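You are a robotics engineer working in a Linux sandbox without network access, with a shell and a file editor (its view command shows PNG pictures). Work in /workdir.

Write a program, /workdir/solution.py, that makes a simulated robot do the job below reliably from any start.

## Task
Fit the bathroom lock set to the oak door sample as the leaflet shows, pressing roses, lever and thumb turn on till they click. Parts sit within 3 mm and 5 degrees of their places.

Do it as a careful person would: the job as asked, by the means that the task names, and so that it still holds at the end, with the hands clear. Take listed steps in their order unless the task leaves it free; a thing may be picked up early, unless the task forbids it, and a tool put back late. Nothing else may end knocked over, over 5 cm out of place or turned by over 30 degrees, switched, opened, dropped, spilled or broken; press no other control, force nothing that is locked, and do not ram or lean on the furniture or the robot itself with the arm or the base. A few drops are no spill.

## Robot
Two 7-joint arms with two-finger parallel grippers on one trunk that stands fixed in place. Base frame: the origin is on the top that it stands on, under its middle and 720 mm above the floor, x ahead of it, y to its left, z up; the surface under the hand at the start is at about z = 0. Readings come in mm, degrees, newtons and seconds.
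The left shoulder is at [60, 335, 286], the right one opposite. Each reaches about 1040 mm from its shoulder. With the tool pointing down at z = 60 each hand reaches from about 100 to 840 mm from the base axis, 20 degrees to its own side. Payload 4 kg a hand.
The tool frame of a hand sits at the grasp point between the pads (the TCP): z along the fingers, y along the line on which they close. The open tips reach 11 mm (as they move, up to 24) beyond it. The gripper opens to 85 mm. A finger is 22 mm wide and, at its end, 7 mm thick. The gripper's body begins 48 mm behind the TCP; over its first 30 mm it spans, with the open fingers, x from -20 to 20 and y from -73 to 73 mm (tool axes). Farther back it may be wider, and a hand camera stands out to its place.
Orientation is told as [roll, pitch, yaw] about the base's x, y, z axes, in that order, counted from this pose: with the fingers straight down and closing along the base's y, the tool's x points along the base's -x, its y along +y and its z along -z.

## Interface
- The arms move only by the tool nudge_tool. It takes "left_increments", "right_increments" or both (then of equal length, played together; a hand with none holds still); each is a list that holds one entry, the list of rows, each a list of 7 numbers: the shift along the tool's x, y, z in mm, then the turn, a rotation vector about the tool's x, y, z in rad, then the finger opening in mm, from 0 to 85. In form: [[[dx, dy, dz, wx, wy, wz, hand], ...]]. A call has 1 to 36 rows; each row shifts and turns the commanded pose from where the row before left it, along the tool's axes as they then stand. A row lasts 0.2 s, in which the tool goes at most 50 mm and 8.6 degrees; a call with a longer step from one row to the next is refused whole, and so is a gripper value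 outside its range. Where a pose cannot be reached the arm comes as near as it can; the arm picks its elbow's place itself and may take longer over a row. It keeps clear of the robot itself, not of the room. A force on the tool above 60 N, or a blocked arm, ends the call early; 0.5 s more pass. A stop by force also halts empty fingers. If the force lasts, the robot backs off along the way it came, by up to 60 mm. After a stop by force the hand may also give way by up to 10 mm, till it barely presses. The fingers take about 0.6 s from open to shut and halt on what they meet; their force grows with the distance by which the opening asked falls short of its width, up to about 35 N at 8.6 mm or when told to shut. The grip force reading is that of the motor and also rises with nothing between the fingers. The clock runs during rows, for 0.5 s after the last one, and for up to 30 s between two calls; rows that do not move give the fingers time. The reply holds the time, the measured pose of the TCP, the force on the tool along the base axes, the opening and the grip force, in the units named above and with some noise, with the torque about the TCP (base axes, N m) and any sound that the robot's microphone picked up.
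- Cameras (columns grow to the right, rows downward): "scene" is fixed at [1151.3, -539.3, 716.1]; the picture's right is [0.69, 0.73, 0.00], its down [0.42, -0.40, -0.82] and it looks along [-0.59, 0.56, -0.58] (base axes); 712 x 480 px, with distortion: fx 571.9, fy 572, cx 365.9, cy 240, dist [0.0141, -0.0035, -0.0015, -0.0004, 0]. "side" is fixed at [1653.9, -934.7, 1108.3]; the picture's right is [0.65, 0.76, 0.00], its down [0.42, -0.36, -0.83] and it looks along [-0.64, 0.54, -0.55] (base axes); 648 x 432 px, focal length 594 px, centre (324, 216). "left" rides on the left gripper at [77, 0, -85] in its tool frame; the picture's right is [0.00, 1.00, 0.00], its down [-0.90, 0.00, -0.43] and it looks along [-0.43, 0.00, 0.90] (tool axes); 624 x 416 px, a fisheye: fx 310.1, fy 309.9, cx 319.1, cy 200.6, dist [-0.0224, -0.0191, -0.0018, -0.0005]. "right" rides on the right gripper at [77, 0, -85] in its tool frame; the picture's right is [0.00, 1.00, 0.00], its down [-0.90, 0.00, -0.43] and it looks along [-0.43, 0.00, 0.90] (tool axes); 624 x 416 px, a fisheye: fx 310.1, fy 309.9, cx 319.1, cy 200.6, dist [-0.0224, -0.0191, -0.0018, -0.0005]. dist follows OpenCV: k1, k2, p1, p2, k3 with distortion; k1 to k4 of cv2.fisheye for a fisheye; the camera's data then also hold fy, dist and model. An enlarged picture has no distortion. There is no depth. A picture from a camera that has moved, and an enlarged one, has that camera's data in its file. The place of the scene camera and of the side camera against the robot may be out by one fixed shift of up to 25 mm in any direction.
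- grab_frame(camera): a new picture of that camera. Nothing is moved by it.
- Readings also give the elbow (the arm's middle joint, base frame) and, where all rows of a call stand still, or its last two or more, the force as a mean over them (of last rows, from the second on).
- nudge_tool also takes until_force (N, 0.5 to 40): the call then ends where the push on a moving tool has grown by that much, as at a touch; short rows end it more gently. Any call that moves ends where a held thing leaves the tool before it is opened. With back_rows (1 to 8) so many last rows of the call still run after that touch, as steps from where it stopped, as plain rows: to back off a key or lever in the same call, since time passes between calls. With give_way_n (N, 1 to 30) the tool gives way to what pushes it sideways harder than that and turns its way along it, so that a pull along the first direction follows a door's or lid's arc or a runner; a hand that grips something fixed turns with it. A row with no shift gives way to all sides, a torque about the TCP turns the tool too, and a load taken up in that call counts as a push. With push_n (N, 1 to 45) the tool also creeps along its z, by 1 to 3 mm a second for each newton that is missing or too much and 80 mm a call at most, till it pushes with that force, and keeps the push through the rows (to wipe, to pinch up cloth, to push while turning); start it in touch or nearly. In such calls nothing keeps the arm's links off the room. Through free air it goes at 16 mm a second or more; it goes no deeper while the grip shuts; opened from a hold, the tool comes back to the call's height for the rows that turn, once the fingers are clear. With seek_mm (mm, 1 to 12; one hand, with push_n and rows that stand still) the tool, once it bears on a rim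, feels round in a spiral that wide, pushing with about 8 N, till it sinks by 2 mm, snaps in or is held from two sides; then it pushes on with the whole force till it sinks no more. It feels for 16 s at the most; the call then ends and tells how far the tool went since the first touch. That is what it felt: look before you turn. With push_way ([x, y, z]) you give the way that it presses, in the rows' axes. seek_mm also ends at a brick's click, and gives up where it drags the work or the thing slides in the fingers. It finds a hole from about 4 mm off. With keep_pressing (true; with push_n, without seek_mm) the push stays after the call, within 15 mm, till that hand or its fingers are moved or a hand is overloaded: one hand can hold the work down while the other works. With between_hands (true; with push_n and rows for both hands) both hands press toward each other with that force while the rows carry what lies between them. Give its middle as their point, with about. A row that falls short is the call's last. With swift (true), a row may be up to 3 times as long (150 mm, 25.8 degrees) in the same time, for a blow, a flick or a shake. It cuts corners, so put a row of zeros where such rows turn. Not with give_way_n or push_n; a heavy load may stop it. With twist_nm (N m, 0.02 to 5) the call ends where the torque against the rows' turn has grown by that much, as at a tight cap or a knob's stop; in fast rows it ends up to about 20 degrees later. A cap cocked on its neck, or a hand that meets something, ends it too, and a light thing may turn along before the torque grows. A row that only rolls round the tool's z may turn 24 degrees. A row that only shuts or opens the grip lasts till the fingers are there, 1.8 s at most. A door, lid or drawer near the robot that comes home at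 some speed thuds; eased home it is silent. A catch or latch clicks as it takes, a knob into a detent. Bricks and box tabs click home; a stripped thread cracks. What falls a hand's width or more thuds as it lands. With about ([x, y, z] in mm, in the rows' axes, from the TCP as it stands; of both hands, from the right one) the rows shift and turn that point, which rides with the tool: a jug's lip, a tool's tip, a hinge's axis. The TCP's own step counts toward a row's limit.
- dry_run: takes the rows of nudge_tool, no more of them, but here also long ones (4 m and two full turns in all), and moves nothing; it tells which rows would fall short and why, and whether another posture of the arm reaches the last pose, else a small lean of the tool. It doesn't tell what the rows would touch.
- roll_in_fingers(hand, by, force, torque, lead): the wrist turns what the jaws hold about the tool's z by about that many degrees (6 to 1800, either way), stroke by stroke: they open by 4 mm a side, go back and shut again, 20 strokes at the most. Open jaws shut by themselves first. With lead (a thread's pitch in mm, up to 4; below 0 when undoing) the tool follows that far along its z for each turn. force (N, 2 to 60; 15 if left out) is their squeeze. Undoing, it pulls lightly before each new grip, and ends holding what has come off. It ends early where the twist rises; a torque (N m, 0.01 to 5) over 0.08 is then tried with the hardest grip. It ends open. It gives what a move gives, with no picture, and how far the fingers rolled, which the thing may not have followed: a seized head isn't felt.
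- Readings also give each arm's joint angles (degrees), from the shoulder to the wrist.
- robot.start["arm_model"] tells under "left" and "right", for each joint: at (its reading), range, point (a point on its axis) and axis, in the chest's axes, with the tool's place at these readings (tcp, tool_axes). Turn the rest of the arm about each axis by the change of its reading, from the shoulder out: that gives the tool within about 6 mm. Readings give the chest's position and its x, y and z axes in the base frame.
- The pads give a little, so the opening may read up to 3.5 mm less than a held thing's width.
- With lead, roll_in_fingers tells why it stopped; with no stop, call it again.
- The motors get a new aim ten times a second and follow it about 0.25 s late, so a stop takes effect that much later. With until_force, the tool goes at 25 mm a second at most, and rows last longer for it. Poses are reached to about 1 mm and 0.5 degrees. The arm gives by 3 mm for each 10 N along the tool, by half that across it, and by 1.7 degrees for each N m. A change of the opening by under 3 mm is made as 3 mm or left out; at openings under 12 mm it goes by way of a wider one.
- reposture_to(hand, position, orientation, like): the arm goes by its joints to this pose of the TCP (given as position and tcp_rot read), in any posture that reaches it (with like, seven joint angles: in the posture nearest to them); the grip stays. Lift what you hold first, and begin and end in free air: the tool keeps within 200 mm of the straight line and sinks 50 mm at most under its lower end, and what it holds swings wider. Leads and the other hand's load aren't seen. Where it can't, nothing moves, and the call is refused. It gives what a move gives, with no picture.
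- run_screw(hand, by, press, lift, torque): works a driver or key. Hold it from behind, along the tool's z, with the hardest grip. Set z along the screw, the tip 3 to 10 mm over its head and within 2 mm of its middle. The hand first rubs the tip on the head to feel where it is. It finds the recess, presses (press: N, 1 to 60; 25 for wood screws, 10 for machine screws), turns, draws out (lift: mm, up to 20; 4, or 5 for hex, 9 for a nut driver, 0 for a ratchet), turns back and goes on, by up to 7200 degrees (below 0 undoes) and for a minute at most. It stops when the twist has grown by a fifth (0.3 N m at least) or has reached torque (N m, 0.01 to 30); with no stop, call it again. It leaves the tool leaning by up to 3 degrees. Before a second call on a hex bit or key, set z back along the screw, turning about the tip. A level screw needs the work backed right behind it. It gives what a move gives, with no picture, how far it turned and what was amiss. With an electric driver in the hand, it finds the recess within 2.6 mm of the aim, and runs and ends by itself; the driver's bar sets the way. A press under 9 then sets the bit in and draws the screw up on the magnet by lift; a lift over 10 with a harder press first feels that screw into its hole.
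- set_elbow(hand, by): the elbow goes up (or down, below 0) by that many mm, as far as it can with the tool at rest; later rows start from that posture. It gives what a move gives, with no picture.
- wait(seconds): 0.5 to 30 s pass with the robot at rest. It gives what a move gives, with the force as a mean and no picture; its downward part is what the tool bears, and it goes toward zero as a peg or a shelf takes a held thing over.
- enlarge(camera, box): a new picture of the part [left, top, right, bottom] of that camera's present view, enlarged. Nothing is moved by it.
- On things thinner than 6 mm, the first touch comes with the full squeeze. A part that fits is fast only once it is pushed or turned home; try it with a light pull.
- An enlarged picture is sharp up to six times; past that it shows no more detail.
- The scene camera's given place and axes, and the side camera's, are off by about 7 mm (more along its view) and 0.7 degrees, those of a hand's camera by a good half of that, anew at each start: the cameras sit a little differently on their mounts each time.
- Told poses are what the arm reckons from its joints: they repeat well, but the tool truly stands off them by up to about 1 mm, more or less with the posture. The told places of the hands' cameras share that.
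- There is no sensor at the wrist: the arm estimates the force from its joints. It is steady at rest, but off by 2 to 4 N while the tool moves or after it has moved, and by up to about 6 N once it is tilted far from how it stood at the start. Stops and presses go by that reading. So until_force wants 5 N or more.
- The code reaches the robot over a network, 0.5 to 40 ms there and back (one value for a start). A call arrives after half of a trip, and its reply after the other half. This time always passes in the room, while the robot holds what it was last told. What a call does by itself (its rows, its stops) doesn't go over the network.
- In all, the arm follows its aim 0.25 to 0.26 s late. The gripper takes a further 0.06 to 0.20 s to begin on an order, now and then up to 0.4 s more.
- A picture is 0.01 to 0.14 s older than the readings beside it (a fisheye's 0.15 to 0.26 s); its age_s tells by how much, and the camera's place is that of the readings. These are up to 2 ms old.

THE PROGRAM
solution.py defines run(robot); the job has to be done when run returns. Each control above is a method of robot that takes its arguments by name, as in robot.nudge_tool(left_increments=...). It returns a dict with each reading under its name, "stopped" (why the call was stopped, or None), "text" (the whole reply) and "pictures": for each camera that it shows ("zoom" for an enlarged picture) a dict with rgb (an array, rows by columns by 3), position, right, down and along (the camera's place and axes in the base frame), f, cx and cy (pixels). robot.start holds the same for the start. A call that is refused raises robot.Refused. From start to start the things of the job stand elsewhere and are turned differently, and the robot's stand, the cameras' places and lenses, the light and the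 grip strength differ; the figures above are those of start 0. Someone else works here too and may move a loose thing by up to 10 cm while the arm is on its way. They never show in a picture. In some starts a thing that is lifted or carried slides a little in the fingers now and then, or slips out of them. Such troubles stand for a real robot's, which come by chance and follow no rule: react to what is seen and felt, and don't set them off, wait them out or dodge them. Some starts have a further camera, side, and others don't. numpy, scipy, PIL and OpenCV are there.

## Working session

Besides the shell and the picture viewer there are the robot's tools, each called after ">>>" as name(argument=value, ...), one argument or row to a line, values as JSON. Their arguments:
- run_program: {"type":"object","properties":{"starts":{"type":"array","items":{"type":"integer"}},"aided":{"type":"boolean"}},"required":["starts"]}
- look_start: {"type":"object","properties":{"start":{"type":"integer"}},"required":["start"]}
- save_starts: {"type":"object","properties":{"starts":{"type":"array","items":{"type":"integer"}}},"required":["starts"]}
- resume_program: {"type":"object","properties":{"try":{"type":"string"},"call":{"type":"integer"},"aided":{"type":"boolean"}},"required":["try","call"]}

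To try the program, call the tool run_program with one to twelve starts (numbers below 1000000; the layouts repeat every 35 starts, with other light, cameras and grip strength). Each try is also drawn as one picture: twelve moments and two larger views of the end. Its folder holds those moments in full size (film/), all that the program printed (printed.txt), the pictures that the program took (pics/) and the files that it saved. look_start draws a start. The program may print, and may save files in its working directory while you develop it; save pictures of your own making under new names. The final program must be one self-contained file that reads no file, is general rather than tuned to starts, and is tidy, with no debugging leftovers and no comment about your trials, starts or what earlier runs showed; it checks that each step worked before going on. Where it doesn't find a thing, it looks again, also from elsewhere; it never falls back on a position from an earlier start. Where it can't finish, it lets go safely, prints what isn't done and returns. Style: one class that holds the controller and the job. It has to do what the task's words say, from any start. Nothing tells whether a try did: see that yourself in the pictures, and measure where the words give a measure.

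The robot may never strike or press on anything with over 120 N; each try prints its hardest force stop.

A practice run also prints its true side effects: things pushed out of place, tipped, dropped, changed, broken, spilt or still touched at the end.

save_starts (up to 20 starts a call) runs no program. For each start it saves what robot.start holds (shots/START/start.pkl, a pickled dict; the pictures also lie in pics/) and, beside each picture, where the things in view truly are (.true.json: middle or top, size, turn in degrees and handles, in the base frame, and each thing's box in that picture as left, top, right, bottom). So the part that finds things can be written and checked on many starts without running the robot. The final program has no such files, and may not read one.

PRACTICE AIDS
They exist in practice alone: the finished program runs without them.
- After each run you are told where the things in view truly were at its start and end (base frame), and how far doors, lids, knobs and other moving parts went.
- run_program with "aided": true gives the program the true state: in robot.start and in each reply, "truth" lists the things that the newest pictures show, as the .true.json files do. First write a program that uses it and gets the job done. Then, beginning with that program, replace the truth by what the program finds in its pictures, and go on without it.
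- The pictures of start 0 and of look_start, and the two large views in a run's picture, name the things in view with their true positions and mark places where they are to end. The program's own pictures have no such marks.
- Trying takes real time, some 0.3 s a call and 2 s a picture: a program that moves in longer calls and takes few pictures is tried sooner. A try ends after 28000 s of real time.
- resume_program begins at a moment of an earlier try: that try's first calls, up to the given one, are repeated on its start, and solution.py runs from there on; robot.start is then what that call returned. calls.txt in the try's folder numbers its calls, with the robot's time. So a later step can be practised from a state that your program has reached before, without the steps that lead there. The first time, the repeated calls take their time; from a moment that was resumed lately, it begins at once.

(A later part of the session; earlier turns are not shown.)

```bash
cd /workdir && cat src/40_parts.py src/45_grasps.py
```

```text
# ---------------------------------------------------------------- finding the loose parts

SURE = 0.47


def floor_at(door, points):
    """The height of what a part lies on there, the low boards aside."""
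    return DOOR_TOP * (distance(DOOR.solids, moved(inv(door), points) * (1, 1, 0) + 40 * Z) < 0)


def read_metal(view, door, furniture):
    """Adds maps to the view: for steel and for brass, the evidence for and against it in each pixel.
    Pixels whose background is not plain table or board count neither way."""
    size = view.rgb.shape[1::-1]
    coarse = (size[0] // 5, size[1] // 5)
    uv = (np.dstack(np.meshgrid(*map(np.arange, coarse))) + 0.5) * size / coarse - 0.5
    eye, sights = view.camera[:3, 3], rays(view, uv.reshape(-1, 2)) @ view.camera[:3, :3].T
    spots, above = (eye + sights * (eye[2] - z) / np.maximum(-sights[:, 2:], 1e-3) for z in (6, DOOR_TOP + 9))
    on_door = floor_at(door, above) > 0
    spots[on_door] = above[on_door]
    local = moved(inv(door), spots)
    known = (distance([WORKTOP], local) < 0) | on_door
    large = [s for s in furniture if s.half.min() > 10.5 or s.half.max() > 150] + view.screens
    known[known] = ~hidden(large, spots[known], eye, -8)
    to_board = distance(BOARDS, local - 3 * Z)
    near_board = (to_board < 16) | on_door | hidden(RACKS, local, moved(inv(door), eye))
    _, red, yellow = np.moveaxis(log_colours(view), 2, 0)

    def usual(image, where, otherwise):
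        values = cv2.resize(image, coarse, interpolation=cv2.INTER_AREA).ravel()[known & where]
        return np.median(values) if len(values) > 60 else otherwise

    def spread_out(values, operation):
        return cv2.resize(operation(np.float32(values).reshape(coarse[::-1]), np.ones((3, 3))), size)

    warmth = min(usual(red + yellow, ~near_board, 0.38), usual(red + yellow, to_board < -2, 0.38))
    table = usual(yellow, ~near_board, 0.15)
    board = usual(yellow, to_board < -2, table + 0.3)
    lit = ramp(view.rgb.max(2), 40, 70)
    steel = ramp(warmth - red - yellow, 0.08, 0.21) * lit
    brass = ramp(yellow - spread_out(np.where(near_board, board, table), cv2.dilate), 0.13, 0.3) * lit
    weight = spread_out(known, cv2.erode)[..., None]
    view.metal = {name: np.float32(np.dstack([m, 1 - m]) * weight) for name, m in (('steel', steel), ('brass', brass))}
    return view


def edge_distances(view):
    """For eight directions, each pixel's distance from a faint and from a clear edge that runs that way."""
    if 'edges' not in view.blurs:
        image = blurred(view, 0.5)
        dx, dy = (cv2.Sobel(image, -1, *d) / (0.5 + image[..., :1] / 240) for d in ((1, 0), (0, 1)))
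        strongest = (dx ** 2 + dy ** 2).argmax(2)[..., None]
        dx, dy = (np.take_along_axis(d, strongest, 2)[..., 0] for d in (dx, dy))
        heading = np.arctan2(dx, -dy) * 8 / np.pi
        found = [cv2.Canny(np.int16(dx), np.int16(dy), 0.7 * level, level, L2gradient=True) > 0 for level in (22, 70)]
        view.blurs['edges'] = np.array([np.dstack([
            cv2.distanceTransform(np.uint8(~(edges & (np.abs((heading - k + 4) % 8 - 4) < 1.1))), cv2.DIST_L2, 3)
            for edges in found]) for k in range(8)], np.float16)
    return view.blurs['edges']


def metal_spots(views, door, colour):
    """Patches of the worktop where the views agree on seeing that metal, the clearest first."""
    grid = moved(door, ground(*((c - h, c + h) for c, h in zip(WORKTOP.frame[:2, 3], WORKTOP.half)), 0, 3))
    grid[..., 2] = floor_at(door, grid)
    best = np.zeros(grid.shape[:2], np.float32)
    for height in (12, 20, 30):
        seen = np.zeros(grid.shape[:2] + (2,), np.float32)
        for view in views:
            uv = project(view, grid + height * Z)
            seen += sample(view.metal[colour], uv) * within(view, uv)[..., None]
        best = np.maximum(best, cv2.GaussianBlur(seen[..., 0] / (seen.sum(2) + 0.3), (0, 0), 1.5))
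    count, labels = cv2.connectedComponents(np.uint8(best > 0.3))
    blobs = sorted((labels == k for k in range(1, count)), key=lambda blob: -best[blob].sum())
    return [grid[blob] for blob in blobs if blob.sum() >= 8]


def aspects(model):
    """What shows of the model from all round: edge points, their tangents, face points, their normals."""
    if not hasattr(model, 'aspects'):
        k = np.arange(200) + 0.5
        sights = np.c_[np.cos(2.4 * k), np.sin(2.4 * k), 0 * k] * np.sqrt(1 - (1 - k / 100) ** 2)[:, None] + (1 - k / 100)[:, None] * Z
        tables, areas = [], []
        for sight in sights:
            p, t, _ = visible_edges(model, model.middle + 300 * sight)
            flat = model.points @ frame(0 * Z, sight, X + 0.37 * Y)[:3, :3]
            order = np.argsort(-flat[:, 2] - 2 * model.normals @ sight)
            shown = order[np.unique(np.floor(flat[order, :2] / 3.5) @ (1, 1000), return_index=True)[1]]
            edge, face = (np.linspace(0, n - 1, 90).astype(int) for n in (len(p), len(shown)))
            tables.append([p[edge], t[edge], model.points[shown[face]], model.normals[shown[face]]])
            areas.append(len(shown))
        model.aspects = sights, np.float32(tables), np.array(areas) / max(areas)
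    return model.aspects


def agreement(model, views, poses, blur):
    """How well the model in each pose agrees with the views, in edges and in colour, give or take blur mm.
    Sides that lack the colour count little against it, since they mirror the table."""
    sights, tables, areas = aspects(model)
    middles, total = moved_by_each(poses, model.middle), np.zeros(len(poses))
    for view in views:
        to_eye = view.camera[:3, 3] - middles
        aspect = ((to_eye[:, None] @ poses[:, :3, :3])[:, 0] @ sights.T).argmax(1)
        scale = view.f / norm(to_eye.mean(0))
        to_camera = np.float32(inv(view.camera) @ poses)
        turned = (tables[aspect].reshape(len(poses), -1, 3) @ to_camera[:, :3, :3].swapaxes(1, 2)).reshape(len(poses), 4, -1, 3)
        edge, face = (turned[:, i] + to_camera[:, None, :3, 3] for i in (0, 2))
        uv, ahead, inner = (np.float32(view.centre) + np.float32(view.f) * p[..., :2] / p[..., 2:] for p in (edge, edge + turned[:, 1], face))
        heading = np.rint(np.arctan2(ahead[..., 1] - uv[..., 1], ahead[..., 0] - uv[..., 0]) * 8 / np.pi).astype(int) % 8
        column, row = (np.clip(uv[..., i] + 0.5, 0, view.rgb.shape[1 - i] - 1).astype(int) for i in (0, 1))
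        misses = np.float32(edge_distances(view)[heading, row, column]) / max(blur * scale, 1.2)
        key = model.colour, round(blur * scale / 2 + 0.5)
        if key not in view.blurs:
            view.blurs[key] = cv2.GaussianBlur(view.metal[model.colour], (0, 0), key[1])
        seen = cv2.remap(view.blurs[key], inner, None, cv2.INTER_LINEAR)
        upward = np.clip(0.25 + turned[:, 3] @ np.float32(view.camera[2, :3]), 0.1, 1)
        total += (1 / (1 + misses ** 2)).mean((1, 2)) + 0.6 * areas[aspect] * (seen[..., 0] - upward * seen[..., 1]).mean(1)
    lowest = (poses[:, 2, :3] @ model.points[::5].T).min(1) + poses[:, 2, 3]
    return total / len(views) - 0.01 * np.maximum(np.minimum(np.abs(lowest - 9), np.abs(lowest - 9 - DOOR_TOP)) - 10, 0)


def moved_by_each(poses, point):
    return poses[:, :3, :3] @ point + poses[:, :3, 3]


def likely_poses(model, views, spots, random, lean):
    """Poses over the spots that agree best with the views, climbed to from random ones, unlike each other."""
    count = 4000
    upward = random.uniform(np.cos(np.radians(lean)), 1, count)
    angles = np.c_[random.uniform(0, 2 * np.pi, count), np.arccos(upward), random.uniform(0, 2 * np.pi, count)]
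    turns = Rotation.from_euler('ZYZ', angles).as_matrix()
    middles = (spots[random.integers(len(spots), size=count)] + spots[random.integers(len(spots), size=count)]) / 2
    middles[:, 2] += random.uniform(0, 14, count) - ((model.points[::7] - model.middle) @ turns[:, 2].T).min(0)

    def as_poses():
        poses = np.tile(np.eye(4), (len(turns), 1, 1))
        poses[:, :3, :3], poses[:, :3, 3] = turns, middles - turns @ model.middle
        return poses

    best = np.argsort(-agreement(model, views, as_poses(), 6))
    for keep, blur, step in ((300, 5, 5), (200, 4, 4), (150, 3, 3), (120, 2.5, 2.5), (100, 2, 2), (80, 1.5, 1.5), (60, 1.2, 1), (40, 1, 0.7)):
        turns, middles = np.repeat(turns[best[:keep]], 12, 0), np.repeat(middles[best[:keep]], 12, 0)
        noise = random.normal(0, step, (keep, 12, 6)) * (random.random((keep, 12, 6)) < 0.5)
        noise[:, 0] = 0
        noise = noise.reshape(-1, 6)
        turns = turns @ Rotation.from_rotvec(noise[:, 3:] / model.arms).as_matrix()
        middles = middles + noise[:, :3] * (1, 1, 0.6)
        toppled = turns[:, 2, 2] < np.cos(np.radians(min(lean + 10, 180)))
        scores = (agreement(model, views, as_poses(), blur) - toppled).reshape(keep, 12)
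        best = (np.arange(keep) * 12 + scores.argmax(1))[np.argsort(-scores.max(1))]
    found = []
    for m in as_poses()[best]:
        if all(unlike(model, m, other) > 2.5 for other in found):
            found.append(m)
    return found


def unlike(model, a, b):
    """How far the model's surface in one pose stands out of the model in the other."""
    return float(np.percentile(distance(model.solids, moved(inv(a) @ b, model.points[::5])), 97))


def settle(model, views, guess, furniture=(), reaches=(4, 2, 1, 0.7)):
    """Fits the edges near the guess; gives how well the model then agrees with the views, and its pose."""
    m, match = fit_pose(model, views, guess, (5, 5, 5, 10, 10, 10), reaches, furniture)
    return (match + agreement(model, views, m[None], 0.8)[0]) / 2, m


def bedded(model, m, supports):
    """The pose raised or lowered a little, so that the part rests on what is under it."""
    gap = distance(supports, moved(m, model.points[model.normals @ m[2, :3] < -0.5])).min()
    return shift(z=-gap) @ m if abs(gap) < 3.5 else m


def search(model, views, spots, random, furniture, lean=None, tries=6):
    guesses = likely_poses(model, views, spots, random, lean or model.lean)
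    return max((settle(model, views, m, furniture) for m in guesses[:tries]), key=lambda found: found[0])


def clearest(views, point, door, count=3):
    """The views that show the surroundings of the point best."""
    ring, worth, body = point + 25 * np.array([X, -X, Y, -Y, 0 * Z]), [], placed(door, DOOR.solids)
    ring = np.r_[ring[distance(body, ring) > 8], [point]]
    for view in views:
        uv, eye = project(view, ring), view.camera[:3, 3]
        seen = sample(view.metal['steel'], uv[None])[0].sum(1) * within(view, uv, 20) * ~hidden(body, ring, eye)
        worth.append(seen.mean() ** 2 * min(1.3, view.f / norm(point - eye)))
    return [views[k] for k in np.argsort(worth)[::-1][:count] if worth[k] > max(0.12, 0.35 * max(worth))]


def unclaimed(patch, parts):
    taken = [s for name, m in parts.items() for s in placed(m, shape_of(name).solids)]
    return patch[np.min([distance(taken, patch + z * Z) for z in (10, 25, 45)], 0) > 10]


def identify(names, known, views, door, furniture, random, tumbled):
    """Poses for the named parts. Distinctive shapes go first; each takes the patches that it explains."""
    patches = {colour: metal_spots(views, door, colour) for colour in ('steel', 'brass')}
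    found, tried = dict(known), {}
    for name in sorted(names, key=lambda n: (n in SPINDLE_RACK, n == 'thumb turn', n == 'lever', n == 'latch')):
        model, best = shape_of(name), (SURE, None)
        for k, patch in enumerate(patches[model.colour]):
            patch = unclaimed(patch, found)
            seen_by = clearest(views, patch.mean(0) + 15 * Z, door) if len(patch) > len(model.points) / 18 else None
            if not seen_by:
                continue
            key = id(model), k, len(patch)
            if key not in tried:
                leans = {model.lean, 180 if tumbled else model.lean}
                score, m = max((search(model, seen_by, patch, random, furniture, lean, 4) for lean in leans), key=lambda entry: entry[0])
                covered = np.min([distance(placed(m, model.solids), patch + z * Z) for z in (10, 25)], 0) < 12
                tried[key] = score - 0.15 * (1 - covered.mean()), m
            best = max(best, tried[key], key=lambda entry: entry[0])
        if best[1] is not None:
            found[name] = best[1]
    return found


# ---------------------------------------------------------------- grasps (tool poses in a part's axes)

Grasp = namedtuple('Grasp', 'pose width cost fits point closing')


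def around(axis, vector, step=15):
    return [moved(turn(axis, a), vector) for a in range(0, 180, step)]


def from_above(point, closing, width, depth, tilts, cost=0.0):
    """Grasps both ways round and tilted about the closing line, with the fingers' lowest corner depth below the point."""
    for way, tilt in product((1, -1), sorted({k * t for t in tilts for k in (1, -1)})):
        angle = np.radians(abs(tilt))
        beyond = (depth - 11 * np.sin(angle)) / np.cos(angle)
        m = frame(point, -Z, way * closing) @ turn(Y, tilt) @ shift(z=beyond - tip_reach(width))
        yield Grasp(m, width, cost + abs(tilt) / 14, True, point, closing)


def pads_only(name, grasp):
    """Whether the hand keeps clear of the part, but for its pads."""
    gap = grasp.width + 4
    points = hand_skin(gap) + (tip_reach(grasp.width) - tip_reach(gap)) * Z
    return distance(shape_of(name).solids, moved(grasp.pose, points)).min() > 1.2


@lru_cache
def fitting_grasps(name):
    """The grasps in which a part can be put into its seat."""
    if name in TUBES:
        grasps = [g._replace(cost=g.cost + 1.5 * (g.pose[1, 0] > 0))
                  for y in (17, 20, 24) for g in from_above(y * Y, X, 20, 6.5, (0, 10, 20), (y - 17) / 5)]
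    elif name in SPINDLE_RACK:
        width, _, length = 2 * shape_of(name).solids[0].half
        grasps = [g for closing in (X, Y) for g in from_above((length - 7) * Z, closing, int(width), 6.5, (0, 12, 24))]
    elif name == 'lever':
        grasps = from_above((0, 8, 40.5), X, 19, 12.5, (0, 10))
    elif name == 'thumb turn':
        grasps = from_above(26 * Z, X, 9, 6, (0, 10))
    else:
        grasps = [g for closing in around(Z, X) for g in from_above(4.5 * Z, closing, 52, 3.2, (0, 10, 19))]
    return [g for g in grasps if pads_only(name, g)]


def pinch_lines(name):
    """Middle, direction and length of lines along which a part can be pinched, and how poor a hold that is."""
    if name in TUBES:
        plate = int(2 * shape_of(name).solids[1].half[0])
        lines = [(y * Y, way, width, abs(y - 35) / 30) for y in (20, 35, 50, 66) for way, width in ((X, 20), (Z, 16))]
        return lines + [(1.5 * Y, X, plate, 3)] + [(35.5 * Y, Y, 75, 2)] * (name == 'bolt')
    if name in SPINDLE_RACK:
        width, _, length = 2 * shape_of(name).solids[0].half
        return [(share * length * Z, way, int(width), 0) for share in (0.15, 0.35, 0.5, 0.65, 0.85) for way in (X, Y)]
    if name == 'lever':
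        return ([((0, y, 40.5), way, 19, abs(y - 60) / 25) for y in range(18, 110, 15) for way in around(Y, X, 10)]
                + [(16 * Z, way, 21, 2.5) for way in around(Z, X, 10)])
    if name == 'thumb turn':
        return ([(23 * Z, Y, 36, 0), (26 * Z, X, 9, 1), (16.5 * Z, Z, 32, 2)]
                + [(z * Z, way, 23, 1) for z in (7, 11) for way in around(Z, X, 10)])
    return [(4 * Z, way, 52, 0) for way in around(Z, X)]


def rough_grasps(name, part, random, count):
    """Grasps that serve only to lift a part that lies in the given pose. A bar with flat sides
    rocks into line with the pads, so they may close more level than it lies."""
    down = -part[2, :3]
    lines = [entry for entry in pinch_lines(name) if abs(entry[1] @ down) < 0.4]
    odds = np.array([np.exp(-5 * abs(closing @ down)) for _, closing, _, _ in lines])
    for k in random.choice(len(lines), count, p=odds / odds.sum()) if lines else ():
        point, closing, width, cost = lines[k]
        lean, depth, side = random.uniform(-55, 55), random.uniform(0.5, min(1 + width / 2, 8)), random.triangular(-8, 0, 8)
        pads = unit(closing - (name in SPINDLE_RACK) * (closing @ down) * down) * random.choice((1, -1))
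        m = frame(point, down - (pads @ down) * pads, pads) @ turn(Y, lean) @ shift(side, 0, depth - tip_reach(width))
        yield Grasp(m, width, cost + abs(lean) / 25 + 5 / (depth + 1) + abs(side) / 8 - 0.6, False, point, closing)


def clamped(part, grasp):
    """The part's pose in the tool's axes once the pads have centred it and set its pinched faces square."""
    point, closing = moved(part, grasp.point), part[:3, :3] @ grasp.closing
    rock = np.degrees(np.cross(closing * np.sign(closing[1]), Y))
    return pose(point * (1, 0, 1)) @ twist(np.r_[0, 0, 0, rock]) @ pose(-point) @ part


def hand_gap(tools, gap, solids):
    """For each tool pose, how far a hand with that finger gap keeps from the solids."""
    points = hand_skin(round(gap))
    coarse = 3.0 * (points[:, 2] < tip_reach(round(gap)) - 26)
    return np.concatenate([(clearance(solids, carried(some, points), 16) - coarse).min(1)
                           for some in np.array_split(tools, len(tools) // 100 + 1)])


def spread_for(width, play):
    return min(width + 2 * play, OPEN)


def approach_room(tool, width, obstacles, margin):
    """The widest opening with which the hand gets to the tool pose, and the room that it has; or None."""
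    if hand_gap(tool[None], width, obstacles + [TABLE])[0] > margin:
        for play in (9, 6, 4, 2.5)[:3 if margin > 1 else 4]:
            way_in = np.array([tool @ shift(z=-back) for back in (0, 8, 20, 50)])
            if hand_gap(way_in, spread_for(width, play), obstacles + [TABLE]).min() > margin:
                return spread_for(width, play), hand_gap(way_in[1:], spread_for(width, play), obstacles).min()
    return None


def takeovers(name, grip, width):
    """The fitting grasps that a second hand can take while the first holds the part in that grip:
    each with its cost and with the symmetry that it goes by."""
    giver = placed(grip, fingers(round(width)) + fingers(min(round(width) + 14, OPEN)) + PALM)
    found = []
    for symmetry, g in product(shape_of(name).symmetries, fitting_grasps(name)):
        tool = symmetry @ g.pose
        if tool[:3, 2] @ grip[:3, 2] > 0.75:
            continue
        room = hand_gap(tool[None], g.width, giver)[0]
        if room > 2:
            way_in = np.array([tool @ shift(z=-back) for back in (0, 12, 30)])
            way_out = np.array([grip @ shift(z=-back) for back in (12, 30)])
            room = min(room, hand_gap(way_in, spread_for(g.width, 6), giver).min(),
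                       hand_gap(way_out, spread_for(width, 7), placed(tool, fingers(g.width) + PALM)).min())
        if room > 2:
            found.append((g.cost + 2 * ramp(room, 8, 2), symmetry, g))
    return sorted(found, key=lambda entry: entry[0])


def suits_fitting(name, grip, width):
    """Whether the part can be put in and pressed home from this grip."""
    off_axis = norm(moved(grip, tip_reach(width) * Z)[:2])
    return width == fitting_grasps(name)[0].width and grip[2, 2] < -0.85 and (name in TUBES or off_axis < 16)
```

```bash
cd /workdir && cat src/50_robot.py src/60_look.py
```

```text
# ---------------------------------------------------------------- the controller and the job

HANDS = ('left', 'right')
OTHER = dict(zip(HANDS, HANDS[::-1]))
CLUTTER, LIFT, LOOK_FROM, STANDOFF, HOVER, RELEASE = 45.0, 100.0, 100.0, 55.0, 10.0, 12.0
TOUCH, FLUSH = 7.0, 5.0
HANDOVER, RELAY = 6.0, 14.0
SURVEY = np.array([(-280, -90, 10), (-260, 160, 10), (20, 190, 10), (20, -130, 10), (310, -110, 10), (330, 70, 10)])
BEHIND = box((-900, -190), (-900, 900), (-700, 1500))


class Setback(Exception):
    """A step did not work out."""


class Refusal(Setback):
    """The robot would not do as asked, and has not moved."""


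class LockFitter:
    def __init__(self, robot):
        self.robot, self.now = robot, robot.start
        self.random = np.random.default_rng(0)
        self.chains = {h: arm_chain(self.now['arm_model'][h], self.now['chest position']) for h in HANDS}
        self.cameras = {name: as_view(p, told_camera(p)) for name, p in self.now['pictures'].items()}
        self.mounts = {h: inv(self.tool(h)) @ self.cameras[h].camera for h in HANDS}
        self.fixes = {name: np.eye(4) for name in self.cameras}
        self.aims = {h: self.tool(h) for h in HANDS}
        self.openings = {h: OPEN for h in HANDS}
        self.loads = {h: None for h in HANDS}
        self.margin = 50.0
        self.sounds = []
        self.door = self.leaflet = None
        self.scene_agrees, self.surveys = False, 0
        self.parts, self.fitted, self.home = {}, [], set()

    # ------------------------------------------------------------ readings

    def call(self, control, **arguments):
        try:
            reply = getattr(self.robot, control)(**arguments)
        except self.robot.Refused as refusal:
            raise Refusal(f'{control} was refused: {refusal}')
        if 'left_position' in reply:
            self.now = reply
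        if reply.get('heard'):
            self.sounds.append(str(reply['heard']))
        return reply

    def tool(self, hand):
        axes = Rotation.from_euler('xyz', self.now[hand + '_tcp_rot'], degrees=True).as_matrix()
        return pose(self.now[hand + '_position'], axes) @ DOWN

    def joints(self, hand):
        return np.array(self.now[hand + '_joint angles'], float)

    def gap(self, hand):
        return self.now[hand + '_finger_gap']

    def click(self):
        return 'snap' in self.sounds

    # ------------------------------------------------------------ what is in the way

    def furniture(self):
        leaflet = placed(self.door, [LEAFLET_ZONE]) if self.leaflet is None else placed(self.leaflet, LEAFLET.solids)
        return placed(self.door, FIXTURES + LADDER) + leaflet + MAST + [BEHIND]

    def things(self, *without):
        held = [load.name for load in self.loads.values() if load]
        return [s for name, m in self.parts.items() if name not in (*without, *held)
                for s in placed(m, shape_of(name).solids)]

    def column(self, hand):
        shoulder = self.chains[hand].points[1]
        return [rod(shoulder * (1, 1, 0), shoulder + ARM_RADIUS * Z, ARM_RADIUS + 5)]

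    def arm_solids(self, hand, q=None, bare=False):
        """An arm with its column, hand and load, as it stands or in the posture q."""
        tools, points, _ = forward(self.chains[hand], np.array([self.joints(hand) if q is None else q]))
        p, load = points[0], self.loads[hand]
        solids = placed(tools[0], fingers(round(self.gap(hand))) + PALM)
        solids += placed(tools[0] @ load.pose, shape_of(load.name).solids) if load and not bare else []
        for a, b in ((p[0] * (1, 1, 0), p[1]), (p[1], p[3]), (p[3], p[5]), (p[5], p[6])):
            end = ARM_RADIUS * unit(b - a)
            solids.append(rod(a - end, b + end, ARM_RADIUS, ARM_RADIUS - 5))
        return solids

    def arm_room(self, hand, q, other):
        """How far the links keep from the surroundings, the other arm and their own hand."""
        tools, points, _ = forward(self.chains[hand], q)
        centres = arm_balls(points)
        room = np.minimum(clearance(self.furniture() + other, centres, 130), centres[..., 2] - CLUTTER) - ARM_RADIUS
        column = points[:, 1, None] * np.c_[np.ones((5, 2)), np.linspace(0.2, 1, 5)]
        own = np.concatenate([column, centres[:, :5]], 1)
        palm = carried(tools, [(0, 0, -30), (30, 0, -110), (0, 0, -190), (0, 0, -300)])
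        return np.minimum(room.min(1), norm(own[:, :, None] - palm[:, None], axis=3).min((1, 2)) - 125)

    def hand_room(self, hand, tools, other):
        """How far the hand and its load keep from everything, loose things on the table included."""
        cover, load = hand_balls(round(self.gap(hand))), self.loads[hand]
        if load:
            cover = np.concatenate([cover, balls(placed(load.pose, shape_of(load.name).solids), 20)])
        centres = carried(tools, cover[:, :3])
        room = np.minimum(clearance(self.furniture() + self.things() + other, centres, 110), centres[..., 2] - CLUTTER)
        return (room - cover[:, 3]).min(1)

    def room(self, hand, q):
        other = self.arm_solids(OTHER[hand])
        tools = forward(self.chains[hand], q)[0]
        return np.c_[self.arm_room(hand, q, other), self.hand_room(hand, tools, other)]

    # ------------------------------------------------------------ moving

    def postures(self, hand, goals, other=None):
        """The best posture for each tool pose, and its cost (infinite where there is none)."""
        chain, now = self.chains[hand], self.joints(hand)
        starts = seeds(chain, goals, now)
        q, reached = inverse(chain, np.repeat(goals, starts.shape[1], 0), starts.reshape(-1, 7))
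        cost = np.full(len(q), np.inf)
        if reached.any():
            found = q[reached]
            room = self.arm_room(hand, found, self.arm_solids(OTHER[hand]) if other is None else other)
            effort = strain(chain, found) + np.abs(found - now).max(1) / 150 + ramp(room, 45, 15)
            cost[reached] = np.where(room > 15, effort, np.inf)
        pick = np.arange(len(goals)) * starts.shape[1] + cost.reshape(len(goals), -1).argmin(1)
        return q[pick], cost[pick]

    def route(self, hand, goal, margin, retreat):
        """Postures that lead to the goal along straight lines in joint space, or None. From tight
        ends the way has to gain room by retreat mm for each degree, until it has the margin."""
        chain, start = self.chains[hand], self.joints(hand)
        ends = np.array([start, goal])
        at_ends = self.room(hand, ends) - 4

        def free(q):
            needed = (at_ends + retreat * np.abs(q[:, None] - ends).max(2)[..., None]).min(1)
            return (self.room(hand, q) >= np.minimum(needed, margin)).all(1)

        def linked(a, b):
            count = int(np.abs(b - a) @ (0.4, 0.4, 0.3, 0.35, 0.2, 0.2, 0.1)) + 2
            way = a + np.r_[1:count, 0.25, 0.5, count - 0.5, count - 0.25][:, None] / count * (b - a)
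            return free(way[::4]).all() and free(way).all()

        if linked(start, goal):
            return [goal]
        from_start, to_goal = [], []
        for spread in (8, 16, 28, 45):
            vias = start + self.random.uniform(0, 1, (200, 1)) * (goal - start) + self.random.normal(0, spread, (200, 7))
            vias = vias[(limit_room(chain, vias).min(1) > 8) & (strain(chain, vias) < 6)]
            vias = vias[free(vias)] if len(vias) else vias
            for via in sorted(vias, key=lambda v: norm(v - ends, axis=1).sum())[:30]:
                first, second = linked(start, via), linked(via, goal)
                if first and second:
                    return [via, goal]
                from_start += [via] * bool(first)
                to_goal += [via] * bool(second)
            for a, b in sorted(product(from_start, to_goal), key=lambda pair: norm(pair[0] - pair[1]))[:25]:
                if linked(a, b):
                    return [a, b, goal]
        return None

    def swing(self, hand, q, goal=None):
        """Goes straight in joint space, in as many pieces as the robot's own limits for that ask."""
        way = np.linspace(self.joints(hand), q, 21)
        tools = forward(self.chains[hand], way)[0]
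        track, goal = tools[:, :3, 3], tools[-1] if goal is None else goal
        if min(track[[0, -1], 2]) - track[:, 2].min() < 35 and norm(track - np.linspace(track[0], track[-1], 21), axis=1).max() < 150:
            try:
                reply = self.call('reposture_to', hand=hand, position=goal[:3, 3].tolist(), like=q.tolist(),
                                  orientation=euler_angles(goal @ DOWN))
            except Refusal:
                if np.abs(way[-1] - way[0]).max() < 15:
                    return self.move(hand, tools[10], goal)
            else:
                self.aims[hand] = goal
                return self.arrive(hand, reply)
        self.swing(hand, way[10])
        self.swing(hand, q, goal)

    def arrive(self, hand, reply):
        """Checks a move through free air, and keeps the reckoned commanded pose true."""
        off = untwist(inv(self.aims[hand]) @ self.tool(hand))
        close = not reply['stopped'] and norm(off[:3]) < 2.5 and norm(off[3:]) < 1.5
        self.aims[hand] = self.aims[hand] @ twist(0.3 * off) if close else self.tool(hand)
        if reply['stopped'] or norm(off[:3]) > 25 or norm(off[3:]) > 6:
            raise Setback(f"the {hand} hand did not arrive: {reply['stopped'] or 'it fell short'}")
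        return close

    def travel(self, hand, q, goal=None):
        way = self.route(hand, q, self.margin, 0.5) or self.route(hand, q, 12, 0.1)
        if way is None:
            raise Setback(f'the {hand} arm finds no free way')
        for via in way[:-1]:
            self.swing(hand, via)
        self.swing(hand, q, goal)

    def rows(self, hand, goals, step=45.0, **options):
        """One nudge_tool call that runs straight from goal to goal."""
        poses = [self.aims[hand]]
        for goal in goals:
            poses += between(poses[-1], goal, max(step, norm(goal[:3, 3] - poses[-1][:3, 3]) * len(goals) / 34))
        steps = [untwist(inv(a) @ b) for a, b in zip(poses, poses[1:])]
        table = [[*s[:3].tolist(), *np.radians(s[3:]).tolist(), float(self.openings[hand])] for s in steps]
        self.aims[hand] = poses[-1]
        return self.call('nudge_tool', **{hand + '_increments': [table]}, **options)

    def move(self, hand, *goals, step=40.0):
        if not self.arrive(hand, self.rows(hand, goals, step)):
            self.arrive(hand, self.rows(hand, goals[-1:], step))

    def feel(self, hand, goal, force, step=4.0):
        """Moves until the push has grown by the force, and tells whether it did."""
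        start = self.aims[hand]
        touched = bool(self.rows(hand, [goal], step, until_force=force)['stopped'])
        if touched:
            way = goal[:3, 3] - start[:3, 3]
            share = (self.tool(hand) - start)[:3, 3] @ way / (way @ way)
            self.aims[hand] = pose(share * way) @ start @ twist(np.r_[0, 0, 0, share * untwist(inv(start) @ goal)[3:]])
        return touched

    def probe(self, hand, goal, near=2.0):
        """Feels its way to the goal, and tells how far it stays short. The force reading wavers,
        so a stop that is not near the goal counts only if the hand stops there again."""
        left = np.inf
        while self.feel(hand, goal, TOUCH):
            before, left = left, apart(self.tool(hand), goal)[0]
            if left < near or left > before - 1.2 or self.click():
                return left
        return 0.0

    def jaws(self, hand, opening):
        self.openings[hand] = min(opening, OPEN)
        self.rows(hand, [self.aims[hand]])
        return self.gap(hand)

    def rest_posture(self, hand):
        """Folded back over its own shoulder, or as near to that as the surroundings allow."""
        q = np.tile([0.0, -20, 0, 104, 0, 96, np.clip(self.joints(hand)[6], -90, 90)], (5, 1))
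        q[:, 0] = np.arange(0, 50, 10) * (1 if hand == 'left' else -1)
        room = np.minimum(self.arm_room(hand, q, []), self.hand_room(hand, forward(self.chains[hand], q)[0], []))
        return q[np.minimum(room, 35).argmax()]

    def rest(self, hand):
        q = self.rest_posture(hand)
        if np.abs(q - self.joints(hand))[:6].max() > 12:
            self.travel(hand, q)

    # ------------------------------------------------------------ looking

    def camera_pose(self, camera):
        told = self.tool(camera) @ self.mounts[camera] if camera in HANDS else self.cameras[camera].camera
        return told @ self.fixes[camera]

    def photo(self, camera, point, radius):
        """An enlarged picture of a ball round the point."""
        whole = self.cameras[camera]
        local = moved(inv(self.camera_pose(camera)), point)
        middle, size = pixels(whole, local), np.array(whole.rgb.shape[1::-1])
        if local[2] < 20 or not within(whole, middle, -40):
            raise Setback(f'the {camera} camera does not face that way')
        half = max(whole.f * np.arctan(radius / norm(local)), 45)
        low, high = np.clip(middle - half, 0, size - 60), np.clip(middle + half, 60, size)
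        if camera in HANDS:
            self.call('wait', seconds=0.5)
        picture = self.call('enlarge', camera=camera, box=[int(v) for v in (*low, *high)])['pictures']['zoom']
        view = as_view(picture, told_camera(picture) @ self.fixes[camera])
        view.name, view.slack = camera, 0.4 if camera in HANDS else 2.5
        view.screens = [s for h in HANDS for s in
                        (placed(self.tool(h), fingers(round(self.gap(h)))) + self.column(h) if h == camera else self.arm_solids(h, bare=True))]
        return view

    def viewpoint(self, hand, point, distances, leans, earlier=(), roll=0, without=(), along=None, keep_clear=(), targets=None):
        """Cost, posture and tool pose for a clear look at the targets round the point: from another side than the
        earlier views, with the wrist rolled against theirs, and along a given line, as far as these are asked for."""
        sights = [moved(turn(Z, a + 7 * lean) @ turn(Y, lean), -Z) for lean in leans for a in range(0, 360, 45 if lean else 360)]
        eyes = np.array([point - d * s for s in sights for d in distances])
        targets = point + 22 * np.array([X, -X, Y, -Y, 0.3 * Z]) if targets is None else targets
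        other = self.arm_solids(OTHER[hand]) + list(keep_clear)
        blockers = self.furniture() + self.things(*without) + self.arm_solids(OTHER[hand], bare=True)
        targets = np.r_[targets[distance(blockers, targets) > 1], [point]]
        blind = np.array([6 * hidden(blockers, targets, eye).mean() for eye in eyes])
        for view in earlier:
            blind += 6 * ramp(unit(point - eyes) @ unit(point - view.camera[:3, 3]), np.cos(0.7), np.cos(0.35))
        if along is not None:
            blind += 6 * (1 - np.abs(unit(point - eyes) @ along))
        mount = self.mounts[hand] @ self.fixes[hand]
        tools = np.array([frame(eye, point - eye, X + 0.1 * Y) @ turn(Z, a) @ turn(X, -11) @ inv(mount)
                          for eye in eyes for a in range(0, 360, 45)])
        behind_fingers = hidden(fingers(round(self.gap(hand))), carried(inv(tools), targets).reshape(-1, 3), mount[:3, 3])
        cost = np.repeat(blind, 8) + 12 * behind_fingers.reshape(len(tools), -1).mean(1)
        for view in earlier:
            cost += roll * np.clip((tools @ mount)[:, :3, 0] @ view.camera[:3, 0], 0.3, 1)
        usable = np.flatnonzero(self.hand_room(hand, tools, other) > self.margin)
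        if not len(usable):
            return np.inf, None, None
        q, effort = self.postures(hand, tools[usable], other)
        best = (effort + cost[usable]).argmin()
        return effort[best] + cost[usable[best]], q[best], tools[usable[best]]

    def face(self, hand, point, distances, leans, **wishes):
        cost, q, tool = self.viewpoint(hand, point, distances, leans, **wishes)
        if not np.isfinite(cost):
            raise Setback(f'the {hand} hand finds no place to look from')
        self.travel(hand, q, tool)

    def look(self, hand, point, radius, distances, leans, **wishes):
        self.face(hand, point, distances, leans, **wishes)
        return self.photo(hand, point, radius)

    def find_door(self):
        """Finds the door sample roughly from afar, and confirms it with a hand's camera."""
        views = list(self.cameras.values())
        for hand in ('right', 'left', 'right'):
            self.door = find_station(views)
            self.parts = {name: self.door @ m for name, m in SPINDLE_RACK.items()}
            view = self.look(hand, moved(self.door, (0, 40, 40)), 380, (400, 450), (0, 20, 35))
            door, match = fit_pose(STATION, [view], find_station([view], self.door), (9, 9, 4, 0.5, 0.5, 2), (12, 6, 3, 2))
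            if match > 0.3:
                self.door = door
                return view
            self.rest(hand)
            pictures = {name: self.call('grab_frame', camera=name)['pictures'][name] for name in self.cameras}
            views = [view] + [as_view(p, told_camera(p)) for p in pictures.values()]
        raise Setback('the door sample is nowhere to be seen')

    def calibrate(self, hand, views):
        """Finds how the hand's camera really sits, from looks at the door with the wrist turned."""
        self.rest(OTHER[hand])
        own = []
        for leans in ((0, 15), (40,), (30, 45), (20, 40)):
            own.append(self.look(hand, moved(self.door, (0, 50, 55)), 135, (250, 290), leans, earlier=own, roll=4))
        views += own
        door = shift(*self.door[:2, 3]) @ turn(Z, heading_of(self.door))

        def place(x, view):
            return inv(view.camera @ twist(x[6:12] if view.name == 'left' else x[12:])) @ door @ twist(x[:6])

        x, match = fit(STATION, views, place, [6, 6, 0.7, 0.1, 0.1, 1.5] + 2 * [4, 4, 4, 0.5, 0.5, 0.5], (10, 6, 3, 1.5, 1, 0.7))
        if match < 0.25:
            raise Setback(f'the {hand} camera does not agree with itself')
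        self.door = door @ twist(x[:6])
        for name, fix in zip(HANDS, (twist(x[6:12]), twist(x[12:]))):
            self.fixes[name] = self.fixes[name] @ fix
            for view in views:
                view.camera = view.camera @ fix if view.name == name else view.camera
        return match
```

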